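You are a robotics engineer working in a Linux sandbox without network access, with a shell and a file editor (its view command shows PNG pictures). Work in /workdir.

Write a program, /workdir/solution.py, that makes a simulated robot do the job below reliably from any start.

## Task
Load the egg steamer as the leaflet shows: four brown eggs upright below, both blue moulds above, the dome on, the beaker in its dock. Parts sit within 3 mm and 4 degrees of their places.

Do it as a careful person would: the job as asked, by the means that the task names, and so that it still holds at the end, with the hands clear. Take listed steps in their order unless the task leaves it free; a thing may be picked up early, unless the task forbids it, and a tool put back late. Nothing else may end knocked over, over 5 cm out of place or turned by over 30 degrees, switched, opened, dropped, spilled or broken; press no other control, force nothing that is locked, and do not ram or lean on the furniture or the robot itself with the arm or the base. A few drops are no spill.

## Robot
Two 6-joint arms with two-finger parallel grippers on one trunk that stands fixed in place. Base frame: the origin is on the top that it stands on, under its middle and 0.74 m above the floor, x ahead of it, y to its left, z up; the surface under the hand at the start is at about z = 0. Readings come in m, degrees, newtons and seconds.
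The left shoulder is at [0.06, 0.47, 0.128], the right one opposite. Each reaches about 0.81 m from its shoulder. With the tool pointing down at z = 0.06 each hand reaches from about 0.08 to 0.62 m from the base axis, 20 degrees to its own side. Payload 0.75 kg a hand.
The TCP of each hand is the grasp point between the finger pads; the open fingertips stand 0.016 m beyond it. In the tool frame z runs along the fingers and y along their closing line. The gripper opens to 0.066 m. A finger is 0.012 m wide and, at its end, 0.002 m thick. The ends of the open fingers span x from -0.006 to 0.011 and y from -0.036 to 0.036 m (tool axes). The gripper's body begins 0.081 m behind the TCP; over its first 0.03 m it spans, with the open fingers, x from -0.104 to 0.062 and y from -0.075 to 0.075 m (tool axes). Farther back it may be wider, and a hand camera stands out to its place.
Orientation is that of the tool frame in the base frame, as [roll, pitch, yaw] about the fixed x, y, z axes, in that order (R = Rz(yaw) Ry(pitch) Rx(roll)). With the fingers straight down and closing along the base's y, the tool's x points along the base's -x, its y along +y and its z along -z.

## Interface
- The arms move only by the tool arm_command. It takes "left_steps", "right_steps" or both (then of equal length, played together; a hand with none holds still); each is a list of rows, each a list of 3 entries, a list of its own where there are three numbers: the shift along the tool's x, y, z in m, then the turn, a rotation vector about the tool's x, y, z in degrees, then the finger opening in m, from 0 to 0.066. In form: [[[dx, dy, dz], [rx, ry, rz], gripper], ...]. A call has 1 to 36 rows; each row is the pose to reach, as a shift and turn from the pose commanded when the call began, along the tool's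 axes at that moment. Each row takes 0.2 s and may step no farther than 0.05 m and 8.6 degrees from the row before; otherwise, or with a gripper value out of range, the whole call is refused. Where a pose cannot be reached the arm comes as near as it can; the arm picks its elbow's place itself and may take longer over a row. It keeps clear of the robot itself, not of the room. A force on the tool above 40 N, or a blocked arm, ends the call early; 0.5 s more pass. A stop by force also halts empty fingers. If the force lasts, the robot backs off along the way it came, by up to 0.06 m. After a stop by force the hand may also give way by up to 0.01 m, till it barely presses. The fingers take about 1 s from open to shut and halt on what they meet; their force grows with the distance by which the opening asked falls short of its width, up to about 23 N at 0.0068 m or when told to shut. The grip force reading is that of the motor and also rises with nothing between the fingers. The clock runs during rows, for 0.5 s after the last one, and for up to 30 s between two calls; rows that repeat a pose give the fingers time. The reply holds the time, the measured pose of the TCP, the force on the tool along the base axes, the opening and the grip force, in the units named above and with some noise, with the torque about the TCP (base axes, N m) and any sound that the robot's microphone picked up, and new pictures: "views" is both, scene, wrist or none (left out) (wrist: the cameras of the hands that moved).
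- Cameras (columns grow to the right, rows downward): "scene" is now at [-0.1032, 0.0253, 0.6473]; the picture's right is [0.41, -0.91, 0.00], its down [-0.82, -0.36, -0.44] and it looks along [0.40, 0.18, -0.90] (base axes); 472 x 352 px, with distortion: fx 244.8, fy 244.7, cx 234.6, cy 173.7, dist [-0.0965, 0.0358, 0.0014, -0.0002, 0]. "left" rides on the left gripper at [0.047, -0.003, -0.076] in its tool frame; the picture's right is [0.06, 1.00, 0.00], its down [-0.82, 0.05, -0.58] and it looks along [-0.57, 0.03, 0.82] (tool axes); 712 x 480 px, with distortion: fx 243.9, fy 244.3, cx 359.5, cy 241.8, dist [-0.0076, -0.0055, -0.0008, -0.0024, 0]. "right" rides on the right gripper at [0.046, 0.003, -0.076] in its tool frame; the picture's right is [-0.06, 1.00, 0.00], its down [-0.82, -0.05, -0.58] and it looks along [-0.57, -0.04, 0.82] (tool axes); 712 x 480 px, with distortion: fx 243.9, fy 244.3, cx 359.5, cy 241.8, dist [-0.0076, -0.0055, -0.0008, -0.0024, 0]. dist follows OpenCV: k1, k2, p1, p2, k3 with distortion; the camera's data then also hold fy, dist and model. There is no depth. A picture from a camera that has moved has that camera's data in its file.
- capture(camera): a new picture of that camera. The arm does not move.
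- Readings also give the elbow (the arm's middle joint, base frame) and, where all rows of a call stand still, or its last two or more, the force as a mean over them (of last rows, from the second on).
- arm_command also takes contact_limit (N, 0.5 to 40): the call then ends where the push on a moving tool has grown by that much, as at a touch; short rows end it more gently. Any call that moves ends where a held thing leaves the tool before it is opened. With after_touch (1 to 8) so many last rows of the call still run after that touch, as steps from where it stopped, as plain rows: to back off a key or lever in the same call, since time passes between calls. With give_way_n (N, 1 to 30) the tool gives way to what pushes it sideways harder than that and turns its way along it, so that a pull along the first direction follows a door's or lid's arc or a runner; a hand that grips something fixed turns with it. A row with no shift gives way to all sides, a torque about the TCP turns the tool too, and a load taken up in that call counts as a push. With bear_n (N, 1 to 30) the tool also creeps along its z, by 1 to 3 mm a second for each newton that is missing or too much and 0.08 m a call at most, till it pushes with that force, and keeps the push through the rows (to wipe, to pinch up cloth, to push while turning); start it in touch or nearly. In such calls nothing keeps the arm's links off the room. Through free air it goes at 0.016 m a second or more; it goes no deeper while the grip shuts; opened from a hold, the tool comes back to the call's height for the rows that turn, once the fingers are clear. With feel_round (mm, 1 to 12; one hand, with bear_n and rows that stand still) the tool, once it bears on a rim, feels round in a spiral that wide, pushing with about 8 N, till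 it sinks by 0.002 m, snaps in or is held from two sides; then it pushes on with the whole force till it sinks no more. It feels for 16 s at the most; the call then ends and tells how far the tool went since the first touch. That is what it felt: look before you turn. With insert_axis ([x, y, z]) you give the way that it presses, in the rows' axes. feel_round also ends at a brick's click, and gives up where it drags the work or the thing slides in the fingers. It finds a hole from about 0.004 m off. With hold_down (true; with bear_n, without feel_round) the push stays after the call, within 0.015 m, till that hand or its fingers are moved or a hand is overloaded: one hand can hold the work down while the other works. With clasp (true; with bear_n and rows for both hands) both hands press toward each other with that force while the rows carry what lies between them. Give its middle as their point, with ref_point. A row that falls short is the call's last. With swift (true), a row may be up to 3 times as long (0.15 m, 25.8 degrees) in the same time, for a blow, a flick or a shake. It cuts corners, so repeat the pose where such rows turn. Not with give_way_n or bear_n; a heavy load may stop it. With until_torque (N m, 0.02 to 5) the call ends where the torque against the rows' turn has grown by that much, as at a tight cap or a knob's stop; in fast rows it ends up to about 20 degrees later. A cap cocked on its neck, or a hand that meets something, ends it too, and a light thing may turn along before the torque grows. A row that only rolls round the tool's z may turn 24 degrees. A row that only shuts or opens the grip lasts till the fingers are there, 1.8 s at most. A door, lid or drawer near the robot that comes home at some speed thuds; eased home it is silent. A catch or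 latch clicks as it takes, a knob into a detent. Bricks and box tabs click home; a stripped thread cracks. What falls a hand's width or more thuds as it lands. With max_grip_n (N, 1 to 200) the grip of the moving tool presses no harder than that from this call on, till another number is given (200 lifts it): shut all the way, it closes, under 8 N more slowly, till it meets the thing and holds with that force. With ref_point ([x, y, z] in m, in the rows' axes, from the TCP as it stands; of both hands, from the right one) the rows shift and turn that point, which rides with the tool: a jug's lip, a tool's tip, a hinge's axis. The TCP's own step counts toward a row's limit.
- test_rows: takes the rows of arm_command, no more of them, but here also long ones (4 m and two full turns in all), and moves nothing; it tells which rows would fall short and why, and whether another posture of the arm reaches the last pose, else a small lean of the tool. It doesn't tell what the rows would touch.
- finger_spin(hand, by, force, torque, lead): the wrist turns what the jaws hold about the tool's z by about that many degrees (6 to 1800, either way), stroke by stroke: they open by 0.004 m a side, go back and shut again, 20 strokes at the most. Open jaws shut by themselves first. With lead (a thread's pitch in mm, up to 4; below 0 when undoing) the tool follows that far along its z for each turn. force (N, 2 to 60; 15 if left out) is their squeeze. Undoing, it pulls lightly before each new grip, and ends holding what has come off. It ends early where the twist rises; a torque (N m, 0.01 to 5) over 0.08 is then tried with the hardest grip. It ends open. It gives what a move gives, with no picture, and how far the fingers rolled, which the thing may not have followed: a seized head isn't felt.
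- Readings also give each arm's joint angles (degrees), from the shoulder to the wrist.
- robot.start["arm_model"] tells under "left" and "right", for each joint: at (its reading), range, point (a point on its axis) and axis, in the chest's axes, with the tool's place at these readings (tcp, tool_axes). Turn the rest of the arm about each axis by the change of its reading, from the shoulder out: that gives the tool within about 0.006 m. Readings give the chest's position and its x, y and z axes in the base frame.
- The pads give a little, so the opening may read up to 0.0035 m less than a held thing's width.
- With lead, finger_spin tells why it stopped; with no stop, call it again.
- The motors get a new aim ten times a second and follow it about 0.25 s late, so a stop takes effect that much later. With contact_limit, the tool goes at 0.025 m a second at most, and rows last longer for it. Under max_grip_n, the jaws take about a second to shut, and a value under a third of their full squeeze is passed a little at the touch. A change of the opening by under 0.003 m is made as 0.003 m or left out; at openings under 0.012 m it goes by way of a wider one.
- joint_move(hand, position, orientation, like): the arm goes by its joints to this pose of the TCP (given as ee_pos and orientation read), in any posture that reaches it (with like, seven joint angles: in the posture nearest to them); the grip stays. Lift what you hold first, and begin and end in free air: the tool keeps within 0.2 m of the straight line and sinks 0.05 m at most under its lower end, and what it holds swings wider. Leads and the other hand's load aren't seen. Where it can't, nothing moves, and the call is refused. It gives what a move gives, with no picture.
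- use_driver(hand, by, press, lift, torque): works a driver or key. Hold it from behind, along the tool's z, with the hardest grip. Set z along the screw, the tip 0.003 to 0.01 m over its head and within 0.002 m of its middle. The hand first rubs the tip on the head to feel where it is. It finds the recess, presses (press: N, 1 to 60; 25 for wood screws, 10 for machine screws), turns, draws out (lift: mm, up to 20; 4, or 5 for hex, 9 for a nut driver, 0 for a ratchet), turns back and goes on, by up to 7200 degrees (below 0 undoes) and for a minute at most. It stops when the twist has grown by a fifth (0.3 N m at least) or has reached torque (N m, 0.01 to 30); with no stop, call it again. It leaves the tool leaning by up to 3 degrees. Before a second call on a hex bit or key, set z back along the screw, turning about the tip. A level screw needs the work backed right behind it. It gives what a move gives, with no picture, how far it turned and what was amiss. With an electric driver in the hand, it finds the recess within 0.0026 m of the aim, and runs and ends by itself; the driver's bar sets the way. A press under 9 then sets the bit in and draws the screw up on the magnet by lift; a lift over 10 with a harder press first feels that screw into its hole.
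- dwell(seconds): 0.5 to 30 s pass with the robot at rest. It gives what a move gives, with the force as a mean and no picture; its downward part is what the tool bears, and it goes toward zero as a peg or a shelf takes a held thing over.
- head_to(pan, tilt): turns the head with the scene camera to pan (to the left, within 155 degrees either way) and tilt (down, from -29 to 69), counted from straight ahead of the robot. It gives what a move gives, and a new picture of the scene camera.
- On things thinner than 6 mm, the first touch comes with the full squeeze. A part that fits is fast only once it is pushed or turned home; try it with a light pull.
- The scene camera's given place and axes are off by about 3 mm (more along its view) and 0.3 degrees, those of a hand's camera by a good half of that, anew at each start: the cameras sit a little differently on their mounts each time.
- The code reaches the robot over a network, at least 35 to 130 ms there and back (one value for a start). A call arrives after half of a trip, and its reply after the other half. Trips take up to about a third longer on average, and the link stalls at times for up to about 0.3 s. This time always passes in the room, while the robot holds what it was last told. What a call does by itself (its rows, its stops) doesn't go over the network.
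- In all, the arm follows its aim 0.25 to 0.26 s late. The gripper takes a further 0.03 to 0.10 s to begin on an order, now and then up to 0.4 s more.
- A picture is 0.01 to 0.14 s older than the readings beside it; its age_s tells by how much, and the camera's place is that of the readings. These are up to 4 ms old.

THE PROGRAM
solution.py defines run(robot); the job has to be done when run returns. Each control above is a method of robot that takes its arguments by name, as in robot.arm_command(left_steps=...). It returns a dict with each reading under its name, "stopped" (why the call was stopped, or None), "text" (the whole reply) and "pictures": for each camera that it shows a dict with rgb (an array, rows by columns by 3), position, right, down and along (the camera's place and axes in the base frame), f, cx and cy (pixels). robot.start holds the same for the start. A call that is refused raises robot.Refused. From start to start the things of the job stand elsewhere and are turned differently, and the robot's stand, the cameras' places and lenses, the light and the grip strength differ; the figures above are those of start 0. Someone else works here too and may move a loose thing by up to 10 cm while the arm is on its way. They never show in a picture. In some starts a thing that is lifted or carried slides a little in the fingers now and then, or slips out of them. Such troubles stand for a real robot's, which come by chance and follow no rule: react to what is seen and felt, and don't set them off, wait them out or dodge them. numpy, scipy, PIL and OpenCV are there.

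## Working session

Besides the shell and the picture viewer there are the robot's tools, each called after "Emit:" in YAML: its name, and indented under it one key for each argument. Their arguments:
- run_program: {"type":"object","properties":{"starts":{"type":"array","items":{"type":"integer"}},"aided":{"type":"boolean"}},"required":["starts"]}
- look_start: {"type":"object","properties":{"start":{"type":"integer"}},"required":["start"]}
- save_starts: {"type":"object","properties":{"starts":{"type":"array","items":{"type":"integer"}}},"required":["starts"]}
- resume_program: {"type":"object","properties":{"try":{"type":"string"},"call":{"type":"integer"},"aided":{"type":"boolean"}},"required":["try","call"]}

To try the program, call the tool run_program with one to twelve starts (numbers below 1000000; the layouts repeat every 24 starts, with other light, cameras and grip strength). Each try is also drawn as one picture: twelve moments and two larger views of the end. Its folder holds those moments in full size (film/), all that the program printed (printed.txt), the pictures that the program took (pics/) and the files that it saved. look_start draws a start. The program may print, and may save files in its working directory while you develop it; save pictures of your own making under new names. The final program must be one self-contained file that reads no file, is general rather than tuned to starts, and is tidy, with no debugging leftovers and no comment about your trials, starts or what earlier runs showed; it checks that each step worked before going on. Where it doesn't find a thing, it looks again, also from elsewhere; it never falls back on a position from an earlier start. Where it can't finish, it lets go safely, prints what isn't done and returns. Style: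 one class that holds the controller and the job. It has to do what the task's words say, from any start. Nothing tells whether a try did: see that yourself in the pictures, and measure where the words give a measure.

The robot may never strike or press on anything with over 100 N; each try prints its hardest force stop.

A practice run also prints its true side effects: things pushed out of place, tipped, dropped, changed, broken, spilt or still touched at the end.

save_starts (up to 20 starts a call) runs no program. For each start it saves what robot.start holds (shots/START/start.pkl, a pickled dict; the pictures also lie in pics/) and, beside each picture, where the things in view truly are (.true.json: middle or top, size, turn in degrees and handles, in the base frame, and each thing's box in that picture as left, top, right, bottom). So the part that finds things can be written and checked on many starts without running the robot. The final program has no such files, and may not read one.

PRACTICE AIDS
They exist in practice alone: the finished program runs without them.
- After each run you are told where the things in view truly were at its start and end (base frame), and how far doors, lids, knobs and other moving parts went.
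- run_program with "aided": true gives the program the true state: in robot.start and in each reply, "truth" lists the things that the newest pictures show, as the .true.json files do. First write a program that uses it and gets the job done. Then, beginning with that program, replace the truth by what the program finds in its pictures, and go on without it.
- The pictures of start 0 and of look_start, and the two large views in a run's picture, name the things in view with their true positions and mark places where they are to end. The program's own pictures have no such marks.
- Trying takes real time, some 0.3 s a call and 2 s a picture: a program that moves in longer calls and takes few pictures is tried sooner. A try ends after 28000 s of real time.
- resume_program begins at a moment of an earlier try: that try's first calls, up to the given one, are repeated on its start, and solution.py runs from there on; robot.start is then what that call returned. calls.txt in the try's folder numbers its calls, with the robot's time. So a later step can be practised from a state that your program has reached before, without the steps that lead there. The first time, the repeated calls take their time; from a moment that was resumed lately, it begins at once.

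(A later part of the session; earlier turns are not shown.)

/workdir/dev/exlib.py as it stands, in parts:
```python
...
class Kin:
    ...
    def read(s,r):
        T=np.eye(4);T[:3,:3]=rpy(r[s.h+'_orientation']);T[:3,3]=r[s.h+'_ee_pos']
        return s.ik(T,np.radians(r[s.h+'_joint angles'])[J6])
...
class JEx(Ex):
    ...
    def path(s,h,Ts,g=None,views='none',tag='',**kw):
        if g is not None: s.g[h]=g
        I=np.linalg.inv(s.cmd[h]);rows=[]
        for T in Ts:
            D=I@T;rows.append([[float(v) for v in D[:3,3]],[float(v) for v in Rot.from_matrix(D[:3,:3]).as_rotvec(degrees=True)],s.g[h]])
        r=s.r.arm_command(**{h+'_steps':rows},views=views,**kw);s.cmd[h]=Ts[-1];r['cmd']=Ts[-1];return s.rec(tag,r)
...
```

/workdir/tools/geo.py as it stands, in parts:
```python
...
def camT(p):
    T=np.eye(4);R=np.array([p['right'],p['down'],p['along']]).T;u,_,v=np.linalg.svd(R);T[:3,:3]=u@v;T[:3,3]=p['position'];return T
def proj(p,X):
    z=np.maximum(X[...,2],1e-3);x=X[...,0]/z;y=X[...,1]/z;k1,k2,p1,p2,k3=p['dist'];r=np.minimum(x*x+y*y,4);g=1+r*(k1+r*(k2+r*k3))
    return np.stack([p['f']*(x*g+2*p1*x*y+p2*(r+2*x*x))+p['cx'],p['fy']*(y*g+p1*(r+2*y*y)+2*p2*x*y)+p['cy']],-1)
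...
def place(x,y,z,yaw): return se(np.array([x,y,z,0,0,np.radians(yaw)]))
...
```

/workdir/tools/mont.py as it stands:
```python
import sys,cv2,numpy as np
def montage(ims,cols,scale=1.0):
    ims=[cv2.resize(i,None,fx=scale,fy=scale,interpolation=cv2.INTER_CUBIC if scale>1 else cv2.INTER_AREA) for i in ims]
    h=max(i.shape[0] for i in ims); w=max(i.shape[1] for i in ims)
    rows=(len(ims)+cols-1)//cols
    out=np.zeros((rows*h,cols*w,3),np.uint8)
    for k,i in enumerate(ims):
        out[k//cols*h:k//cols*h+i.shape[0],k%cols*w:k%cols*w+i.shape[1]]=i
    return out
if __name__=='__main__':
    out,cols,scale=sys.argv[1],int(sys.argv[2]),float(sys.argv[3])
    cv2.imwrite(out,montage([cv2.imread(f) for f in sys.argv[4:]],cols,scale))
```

View /workdir/v/a.png

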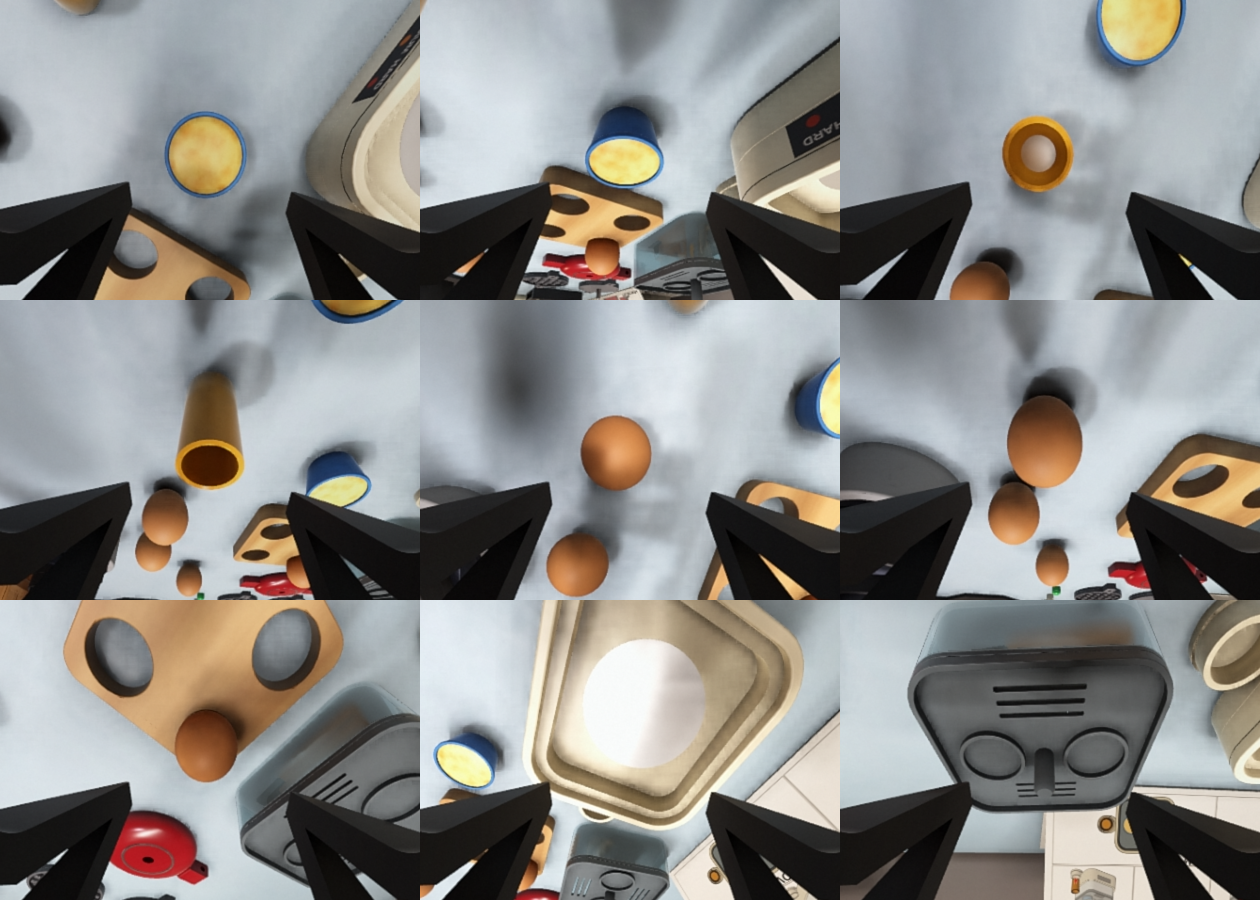

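```bash
cd /workdir; python -c "
import cv2,sys,pickle
sys.path.insert(0,'tools')
from mont import montage
L=pickle.load(open('runs/008_start0/log.pkl','rb'))
ims=[r['pictures']['right']['rgb'][::-1,::-1,::-1] for t,r in L if t=='see']
L=pickle.load(open('runs/006_start1/log.pkl','rb'))
g=[r for t,r in L if t=='grip'];print([r['left_finger_gap'] for r in g])
ims+=[g[i]['pictures']['left']['rgb'][:,:,::-1] for i in (0,3)]
cv2.imwrite('v/a.png',montage(ims,2,0.9))
"; python - <<E
import json,glob,numpy as np
for s in range(24):
    th={}
    for f in glob.glob(f'/workdir/shots/{s}/pics/*.true.json'):
        for t in json.load(open(f))['things']: th[(t['name'],tuple(t['centre']))]=t
    o=[]
    for (n,c),t in th.items():
        if n=='leaflet' and c[1]>0: o.append(f"L{c[:2]}{t['yaw']}")
        if n in('brown egg','blue egg bite mould','water beaker','upper tier'):
            d=np.hypot(c[0]-.06,c[1]-.47)
            if d>.56 or np.hypot(*c[:2])<.13: o.append(f"{n[-4:]}{c[:2]} d{d:.2f}")
    print(s,*o)
E
```

```text
[0.05, 0.035, 0.02, 0.0099, 0.0, 0.0657]
0  egg(0.096, 0.021) d0.45  egg(0.153, -0.089) d0.57
1 tier(0.428, 0.01) d0.59
2  egg(0.1, 0.067) d0.40  egg(0.134, -0.088) d0.56  egg(0.135, -0.161) d0.64  egg(0.299, -0.089) d0.61 tier(0.411, -0.072) d0.65 L(0.616, 0.143)-91.0
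3  egg(0.125, -0.093) d0.57  egg(0.106, -0.008) d0.48  egg(0.212, -0.177) d0.66 tier(0.415, -0.08) d0.65 L(0.612, 0.106)-90.0
4  egg(0.309, -0.091) d0.61 tier(0.43, -0.07) d0.65 aker(0.143, -0.103) d0.58 L(0.606, 0.183)-90.0
5 tier(0.546, 0.046) d0.64
6  egg(0.046, -0.098) d0.57  egg(0.118, -0.018) d0.49  egg(0.281, -0.075) d0.59 tier(0.433, -0.086) d0.67 L(0.616, 0.145)-91.0
7  egg(0.057, 0.111) d0.36 tier(0.43, 0.03) d0.57
8 tier(0.431, 0.029) d0.58
9  egg(0.079, 0.056) d0.41  egg(0.14, -0.122) d0.60 tier(0.415, -0.011) d0.60
10 tier(0.415, 0.024) d0.57 ould(0.112, -0.021) d0.49
11  egg(0.203, -0.104) d0.59 tier(0.43, 0.03) d0.57
12  egg(0.062, -0.088) d0.56  egg(0.305, -0.116) d0.64 tier(0.432, -0.072) d0.66 L(0.614, 0.189)-91.0
13  egg(0.138, -0.091) d0.57 tier(0.416, -0.072) d0.65 L(0.613, 0.165)-88.0
14 tier(0.409, 0.03) d0.56 ould(0.194, -0.1) d0.59
15  egg(0.132, -0.147) d0.62  egg(0.105, -0.042) d0.51  egg(0.21, -0.197) d0.68 tier(0.427, -0.095) d0.67
16  egg(0.066, -0.096) d0.57  egg(0.165, -0.087) d0.57  egg(0.312, -0.088) d0.61 tier(0.424, -0.076) d0.66 aker(0.126, 0.028) d0.45 L(0.612, 0.157)-89.0
17  egg(0.072, 0.073) d0.40 tier(0.467, 0.016) d0.61
18
19  egg(0.117, 0.001) d0.47  egg(0.148, -0.139) d0.62  egg(0.299, -0.089) d0.61 tier(0.413, -0.088) d0.66 aker(0.22, -0.198) d0.69 L(0.605, 0.168)-90.0
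20  egg(0.092, 0.053) d0.42 tier(0.438, 0.014) d0.59
21  egg(0.07, 0.095) d0.38  egg(0.318, -0.102) d0.63 tier(0.43, -0.07) d0.65 L(0.604, 0.16)-90.0
22  egg(0.172, -0.137) d0.62  egg(0.227, -0.066) d0.56  egg(0.295, -0.063) d0.58 tier(0.411, -0.041) d0.62 ould(0.123, 0.002) d0.47 L(0.604, 0.21)-90.0
23  egg(0.117, -0.116) d0.59  egg(0.294, -0.099) d0.62 tier(0.433, -0.072) d0.66 aker(0.199, -0.199) d0.68 L(0.614, 0.144)-89.0
```

View /workdir/v/a.png

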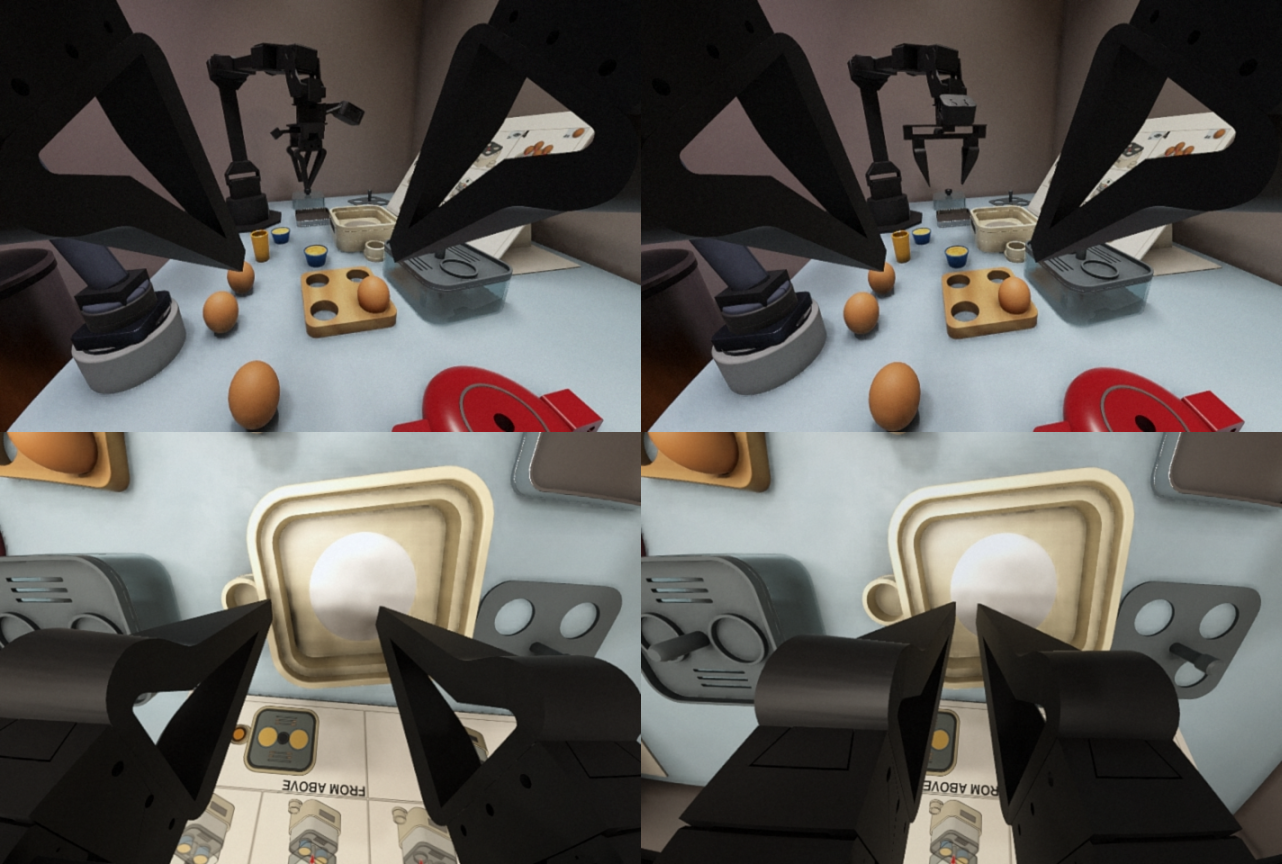

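```bash
cd /workdir; python - <<E
import pickle,numpy as np,json,cv2,sys
sys.path.insert(0,'tools');from geo import *
for s in (0,2):
    S=pickle.load(open(f'shots/{s}/start.pkl','rb'))
    for k,v in S['arm_model']['right'].items(): print(k,np.array(v).round(4).tolist())
print(S['pictures']['scene'].keys())
# colour stats
pts={'brown egg':{'egg':[(0,0,28)]},'blue egg bite mould':{'fill':[(0,0,28)]},'water beaker':{'beaker':[(0,0,30)]},'upper tier':{'tier':[(30,40,60),(-30,-40,60),(-50,40,60)]},'egg rack':{'rack':[(60,0,3),(-60,0,3),(0,-50,3)]},'water pan':{'pan':[(0,0,4),(20,20,4)]},'steamer dome':{'dome':[(40,30,42),(-40,-30,42),(40,-30,42),(-40,30,42)],'knob':[(0,0,62)]},'egg steamer base':{'cream':[(-23,70,61),(-23,-70,61),(-99,0,61)],'plate':[(-23,0,30)]},'wooden egg holder':{'wood':[(0,0,19),(0,34,19),(0,-34,19)]}}
from collections import defaultdict
for cam in ('scene','left'):
  C=defaultdict(list);tb=[]
  for s in range(28):
    S=pickle.load(open(f'shots/{s}/start.pkl','rb'));p=S['pictures'][cam];Ti=np.linalg.inv(camT(p));im=cv2.GaussianBlur(p['rgb'].astype(np.float32),(0,0),1)
    px=im.reshape(-1,3);m=(px[:,2]>px[:,0]*1.02)&(px[:,1]>70);w=np.median(px[m],0);tb.append(np.r_[w,m.mean()*100])
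    for t in json.load(open(f'shots/{s}/pics/000_{cam}.true.json'))['things']:
        for c,P in pts.get(t['name'],{}).items():
            for u,v in proj(p,ap(Ti@place(*t['centre'][:2],0,t['yaw']),np.array(P)*1e-3)):
                if 0<=u<im.shape[1]-1 and 0<=v<(im.shape[0]-1 if cam=='scene' else 185):
                    r,g,b=np.log((im[int(v+.5),int(u+.5)]+8)/(w+8));C[c].append((r-g,b-g,g))
  print(cam,'table',np.percentile(tb,[0,50,100],axis=0).round().tolist())
  for c,v in C.items(): print(c,len(v),np.percentile(v,[12,50,88],axis=0).T.round(2).tolist())
E
```

```text
at [-0.12, -3.77, 0.0, 99.16, -0.14, 85.44, 0.09]
range [[-175.0, 175.0], [-104.0, 70.0], [0.0, 0.0], [2.0, 178.0], [-175.0, 175.0], [-105.0, 126.0], [-175.0, 175.0]]
point [[0.06, -0.47, -0.048], [0.06, -0.47, 0.0], [0.06, -0.47, 0.0], [0.0997, -0.4701, 0.3033], [0.2988, -0.4705, 0.2845], [0.3984, -0.4707, 0.2751], [0.3968, -0.471, 0.1704]]
axis [[0.0, 0.0, 1.0], [0.0021, 1.0, 0.0], [0.0, 0.0, 0.0], [0.0021, 1.0, 0.0], [0.9956, -0.0021, -0.094], [0.0018, 1.0, -0.0025], [-0.0146, -0.0024, -0.9999]]Traceback (most recent call last):
  File "<stdin>", line 5, in <module>
numpy._core._exceptions._UFuncOutputCastingError: Cannot cast ufunc 'multiply' output from dtype('float64') to dtype('bool') with casting rule 'same_kind'
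```

```bash
cd /workdir; cat > tools/col.py <<E
import pickle,numpy as np,json,cv2,sys
sys.path.insert(0,'tools');from geo import *
for s in (0,2):
    S=pickle.load(open(f'shots/{s}/start.pkl','rb'))
    print({k:v for k,v in S['arm_model']['right'].items() if k not in('range',)})
print(S['pictures']['scene'].keys())
pts={'brown egg':{'egg':[(0,0,28)]},'blue egg bite mould':{'fill':[(0,0,28)]},'water beaker':{'beaker':[(0,0,30)]},'upper tier':{'tier':[(30,40,60),(-30,-40,60),(-50,40,60)]},'egg rack':{'rack':[(60,0,3),(-60,0,3),(0,-50,3)]},'water pan':{'pan':[(0,0,4),(20,20,4)]},'steamer dome':{'dome':[(40,30,42),(-40,-30,42),(40,-30,42),(-40,30,42)],'knob':[(0,0,62)]},'egg steamer base':{'cream':[(-23,70,61),(-23,-70,61),(-99,0,61)],'plate':[(-23,0,30)]},'wooden egg holder':{'wood':[(0,0,19),(0,34,19),(0,-34,19)]}}
from collections import defaultdict
for cam in ('scene','left'):
  C=defaultdict(list);tb=[]
  for s in range(28):
    S=pickle.load(open(f'shots/{s}/start.pkl','rb'));p=S['pictures'][cam];Ti=np.linalg.inv(camT(p));im=cv2.GaussianBlur(p['rgb'].astype(np.float32),(0,0),1)
    px=im.reshape(-1,3);m=(px[:,2]>px[:,0]*1.02)&(px[:,1]>70);w=np.median(px[m],0);tb.append(np.r_[w,m.mean()*100])
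    for t in json.load(open(f'shots/{s}/pics/000_{cam}.true.json'))['things']:
        for c,P in pts.get(t['name'],{}).items():
            for u,v in proj(p,ap(Ti@place(*t['centre'][:2],0,t['yaw']),np.array(P)*1e-3)):
                if 0<=u<im.shape[1]-1 and 0<=v<(im.shape[0]-1 if cam=='scene' else 185):
                    r,g,b=np.log((im[int(v+.5),int(u+.5)]+8)/(w+8));C[c].append((r-g,b-g,g))
  print(cam,'table',np.percentile(tb,[0,50,100],axis=0).round().tolist())
  for c,v in C.items(): print(c,len(v),np.percentile(v,[12,50,88],axis=0).T.round(2).tolist())
E
python tools/col.py
```

```text
{'at': [-0.12, -3.77, 0.0, 99.16, -0.14, 85.44, 0.09], 'point': [[0.06, -0.47, -0.048], [0.06, -0.47, 0.0], [0.06, -0.47, 0.0], [0.0997, -0.4701, 0.3033], [0.2988, -0.4705, 0.2845], [0.3984, -0.4707, 0.2751], [0.3968, -0.471, 0.1704]], 'axis': [[0.0, 0.0, 1.0], [0.0021, 1.0, 0.0], [0.0, 0.0, 0.0], [0.0021, 1.0, 0.0], [0.9956, -0.0021, -0.094], [0.0018, 1.0, -0.0025], [-0.0146, -0.0024, -0.9999]], 'slides': [False, False, False, False, False, False, False], 'tcp': [0.3955, -0.4712, 0.0754], 'tool_axes': [[-0.9999, 0.0042, 0.0137], [0.0042, 1.0, -0.0025], [-0.0138, -0.0024, -0.9999]]}
{'at': [62.91, 33.48, 0.0, 41.34, 0.11, 106.27, 62.64], 'point': [[0.06, -0.47, -0.048], [0.06, -0.47, 0.0], [0.06, -0.47, 0.0], [0.158, -0.2785, 0.2174], [0.2459, -0.1066, 0.2698], [0.2898, -0.0207, 0.296], [0.2887, -0.0224, 0.1913]], 'axis': [[0.0, 0.0, 1.0], [-0.8903, 0.4554, 0.0], [0.0, 0.0, 0.0], [-0.8903, 0.4554, 0.0], [0.4395, 0.8592, 0.262], [-0.8905, 0.455, 0.0018], [-0.0102, -0.0161, -0.9998]], 'slides': [False, False, False, False, False, False, False], 'tcp': [0.2879, -0.0239, 0.0963], 'tool_axes': [[-0.9999, -0.0043, 0.0095], [-0.0044, 0.9999, -0.016], [-0.0094, -0.0161, -0.9998]]}
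dict_keys(['position', 'right', 'down', 'along', 'f', 'cx', 'cy', 'fy', 'dist', 'model', 'age_s', 'rgb'])
scene table [[nan, nan, nan, 0.0], [nan, nan, nan, 26.0], [nan, nan, nan, 35.0]]
cream 84 [[nan, nan, nan], [nan, nan, nan], [nan, nan, nan]]
plate 28 [[nan, nan, nan], [nan, nan, nan], [nan, nan, nan]]
pan 56 [[nan, nan, nan], [nan, nan, nan], [nan, nan, nan]]
rack 84 [[nan, nan, nan], [nan, nan, nan], [nan, nan, nan]]
egg 112 [[nan, nan, nan], [nan, nan, nan], [nan, nan, nan]]
tier 84 [[nan, nan, nan], [nan, nan, nan], [nan, nan, nan]]
fill 56 [[nan, nan, nan], [nan, nan, nan], [nan, nan, nan]]
dome 112 [[nan, nan, nan], [nan, nan, nan], [nan, nan, nan]]
knob 28 [[nan, nan, nan], [nan, nan, nan], [nan, nan, nan]]
beaker 28 [[nan, nan, nan], [nan, nan, nan], [nan, nan, nan]]
wood 39 [[nan, nan, nan], [nan, nan, nan], [nan, nan, nan]]
left table [[95.0, 101.0, 99.0, 0.0], [144.0, 155.0, 159.0, 24.0], [192.0, 205.0, 205.0, 33.0]]
cream 54 [[0.04, 0.09, 0.14], [-0.18, -0.13, -0.03], [-0.34, 0.17, 0.43]]
plate 24 [[0.04, 0.08, 0.1], [-0.06, -0.04, -0.01], [0.29, 0.4, 0.54]]
pan 39 [[0.06, 0.09, 0.15], [-0.08, -0.05, -0.03], [-0.28, 0.25, 0.46]]
rack 46 [[0.01, 0.04, 0.05], [-0.04, -0.03, -0.01], [-0.73, -0.45, -0.08]]
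tier 27 [[0.01, 0.04, 0.05], [-0.04, -0.03, -0.02], [-0.59, -0.35, -0.16]]
dome 80 [[-0.04, -0.02, 0.03], [-0.04, -0.02, -0.0], [-0.51, -0.33, -0.14]]
egg 29 [[0.34, 0.54, 0.69], [-0.7, -0.61, -0.44], [-0.97, -0.51, -0.08]]
fill 13 [[0.06, 0.13, 0.2], [-0.58, -0.42, -0.24], [0.24, 0.31, 0.48]]
wood 23 [[0.26, 0.32, 0.39], [-0.49, -0.44, -0.39], [-0.78, -0.05, 0.11]]
knob 17 [[-0.02, 0.06, 0.13], [-0.06, -0.02, -0.0], [-1.56, -1.18, -0.35]]
beaker 7 [[0.08, 0.36, 0.64], [-0.97, -0.57, -0.11], [-1.19, -0.38, 0.04]]
numpy/_core/fromnumeric.py:3860: RuntimeWarning: Mean of empty slice.
  return _methods._mean(a, axis=axis, dtype=dtype,
numpy/_core/_methods.py:136: RuntimeWarning: invalid value encountered in divide
  ret = um.true_divide(
```

```bash
cd /workdir; python - <<E
s=open('tools/col.py').read()
s=s.replace("px=im.reshape(-1,3);m=(px[:,2]>px[:,0]*1.02)&(px[:,1]>70);w=np.median(px[m],0);tb.append(np.r_[w,m.mean()*100])","G=np.stack(np.meshgrid(np.arange(0.05,.5,.01),np.arange(-.2,.6,.01),[0]),-1).reshape(-1,3);u=proj(p,ap(Ti,G)).astype(int);u=u[(u>=0).all(1)&(u<[im.shape[1],im.shape[0] if cam=='scene' else 185]).all(1)];px=im[u[:,1],u[:,0]];k=np.log(px[:,2]/px[:,0]);px=px[(k>np.median(k))];px=px[px[:,1]>np.percentile(px[:,1],30)];w=np.median(px,0);tb.append(np.log(w/w[1]*[1,w[1],1])*100)")
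s=s.replace("for s in (0,2):","for s in ():").replace("print(S['pictures']['scene'].keys())","")
s=s.replace("[12,50,88]","[5,50,95]").replace("for cam in ('scene','left')","for cam in ('scene',)")
open('tools/col.py','w').write(s)
E
python tools/col.py; python -c "
import pickle
for k in ('base','tier','rack','pan','dome'): print(k,{a:round(float(b),1) for a,b in pickle.load(open(f'v/{k}0.pkl','rb'))[1].items()})
import json,glob
print(sorted({(*t['centre'][:2],t['yaw'],*t['size']) for f in glob.glob('shots/*/pics/*.true.json') for t in json.load(open(f))['things'] if t['name']=='leaflet' and t['centre'][1]>0})[::3])
"
python -c "
import cv2,sys,pickle
sys.path.insert(0,'tools')
from mont import montage
L=pickle.load(open('runs/005_start0/log.pkl','rb'))
ims=[L[i][1]['pictures']['left']['rgb'][:330,110:610,::-1] for i in (19,21,25,26,29,31)]
cv2.imwrite('v/a.png',montage(ims,3,0.9))
"
```

```text
scene table [[-13.0, 507.0, -4.0], [-5.0, 521.0, 2.0], [2.0, 544.0, 11.0]]
cream 84 [[0.06, 0.1, 0.14], [-0.2, -0.15, -0.09], [-0.19, -0.02, 0.16]]
plate 28 [[0.09, 0.11, 0.13], [-0.11, -0.08, -0.07], [-0.19, -0.05, 0.09]]
pan 56 [[0.12, 0.15, 0.16], [-0.11, -0.09, -0.06], [-1.19, -0.95, -0.65]]
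rack 84 [[0.0, 0.02, 0.05], [-0.07, -0.02, -0.0], [-1.17, -0.84, -0.58]]
egg 112 [[0.37, 0.45, 0.52], [-0.58, -0.52, -0.44], [-0.58, -0.32, -0.09]]
tier 84 [[0.01, 0.03, 0.1], [-0.06, -0.03, -0.01], [-1.51, -0.71, -0.56]]
fill 56 [[0.04, 0.17, 0.25], [-0.81, -0.61, -0.33], [0.06, 0.15, 0.26]]
dome 112 [[-0.07, -0.03, -0.01], [-0.03, -0.02, 0.0], [-0.81, -0.65, -0.46]]
knob 28 [[0.01, 0.07, 0.09], [-0.06, -0.03, -0.0], [-1.76, -1.64, -1.39]]
beaker 28 [[0.31, 0.4, 0.62], [-1.43, -0.81, -0.68], [-0.98, -0.5, -0.31]]
wood 39 [[0.29, 0.32, 0.41], [-0.51, -0.47, -0.44], [-0.52, -0.16, -0.06]]
base {'r0': 33.1, 'z0': 61.7, 'a1': 73.1, 'b1': 67.0, 'r1': 27.0, 'z1': 61.0, 'a2': 64.7, 'b2': 58.6, 'r2': 18.6, 'z2': 51.3, 'a1b': 73.1, 'b1b': 67.1, 'r1b': 27.4, 'a3': 64.6, 'b3': 58.6, 'r3': 18.8, 'z3': 29.3, 'rh': 45.3, 'rdo': 20.9, 'rdi': 17.0, 'zd': 28.7, 'xd': 103.6}
tier {'r0': 25.4, 'z0': 66.0, 'a1': 68.1, 'b1': 62.0, 'r1': 22.4, 'z1': 59.1, 'a1b': 68.3, 'b1b': 62.4, 'r1b': 23.0, 'ri': 20.1, 'ro': 22.3, 'rob': 22.0, 'zr': 63.8, 'xr': 36.0, 'sa': 25.1, 'sb': 1.7, 'sy': 39.9, 'sp': 8.0, 'rp': 5.0}
rack {'a': 70.9, 'r0': 25.2, 'zb': 0.1, 'rh': 18.8, 'xh': 34.0, 'yh': 30.0}
pan {'r0': 17.3, 'a1': 59.9, 'b1': 53.7, 'r1': 14.3, 'a2': 59.5, 'b2': 53.3, 'r2': 13.7, 'z2': 4.9}
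dome {'r0': 21.2, 'z0': 42.0, 'a1': 63.7, 'b1': 57.4, 'r1': 17.6, 'rk': 13.9, 'zk': 62.5, 'zk2': 50.7}
[(0.604, 0.16, -90.0, 0.42, 0.193, 0.265), (0.606, 0.183, -90.0, 0.42, 0.193, 0.265), (0.613, 0.165, -88.0, 0.42, 0.193, 0.265), (0.616, 0.143, -91.0, 0.42, 0.193, 0.265)]
```

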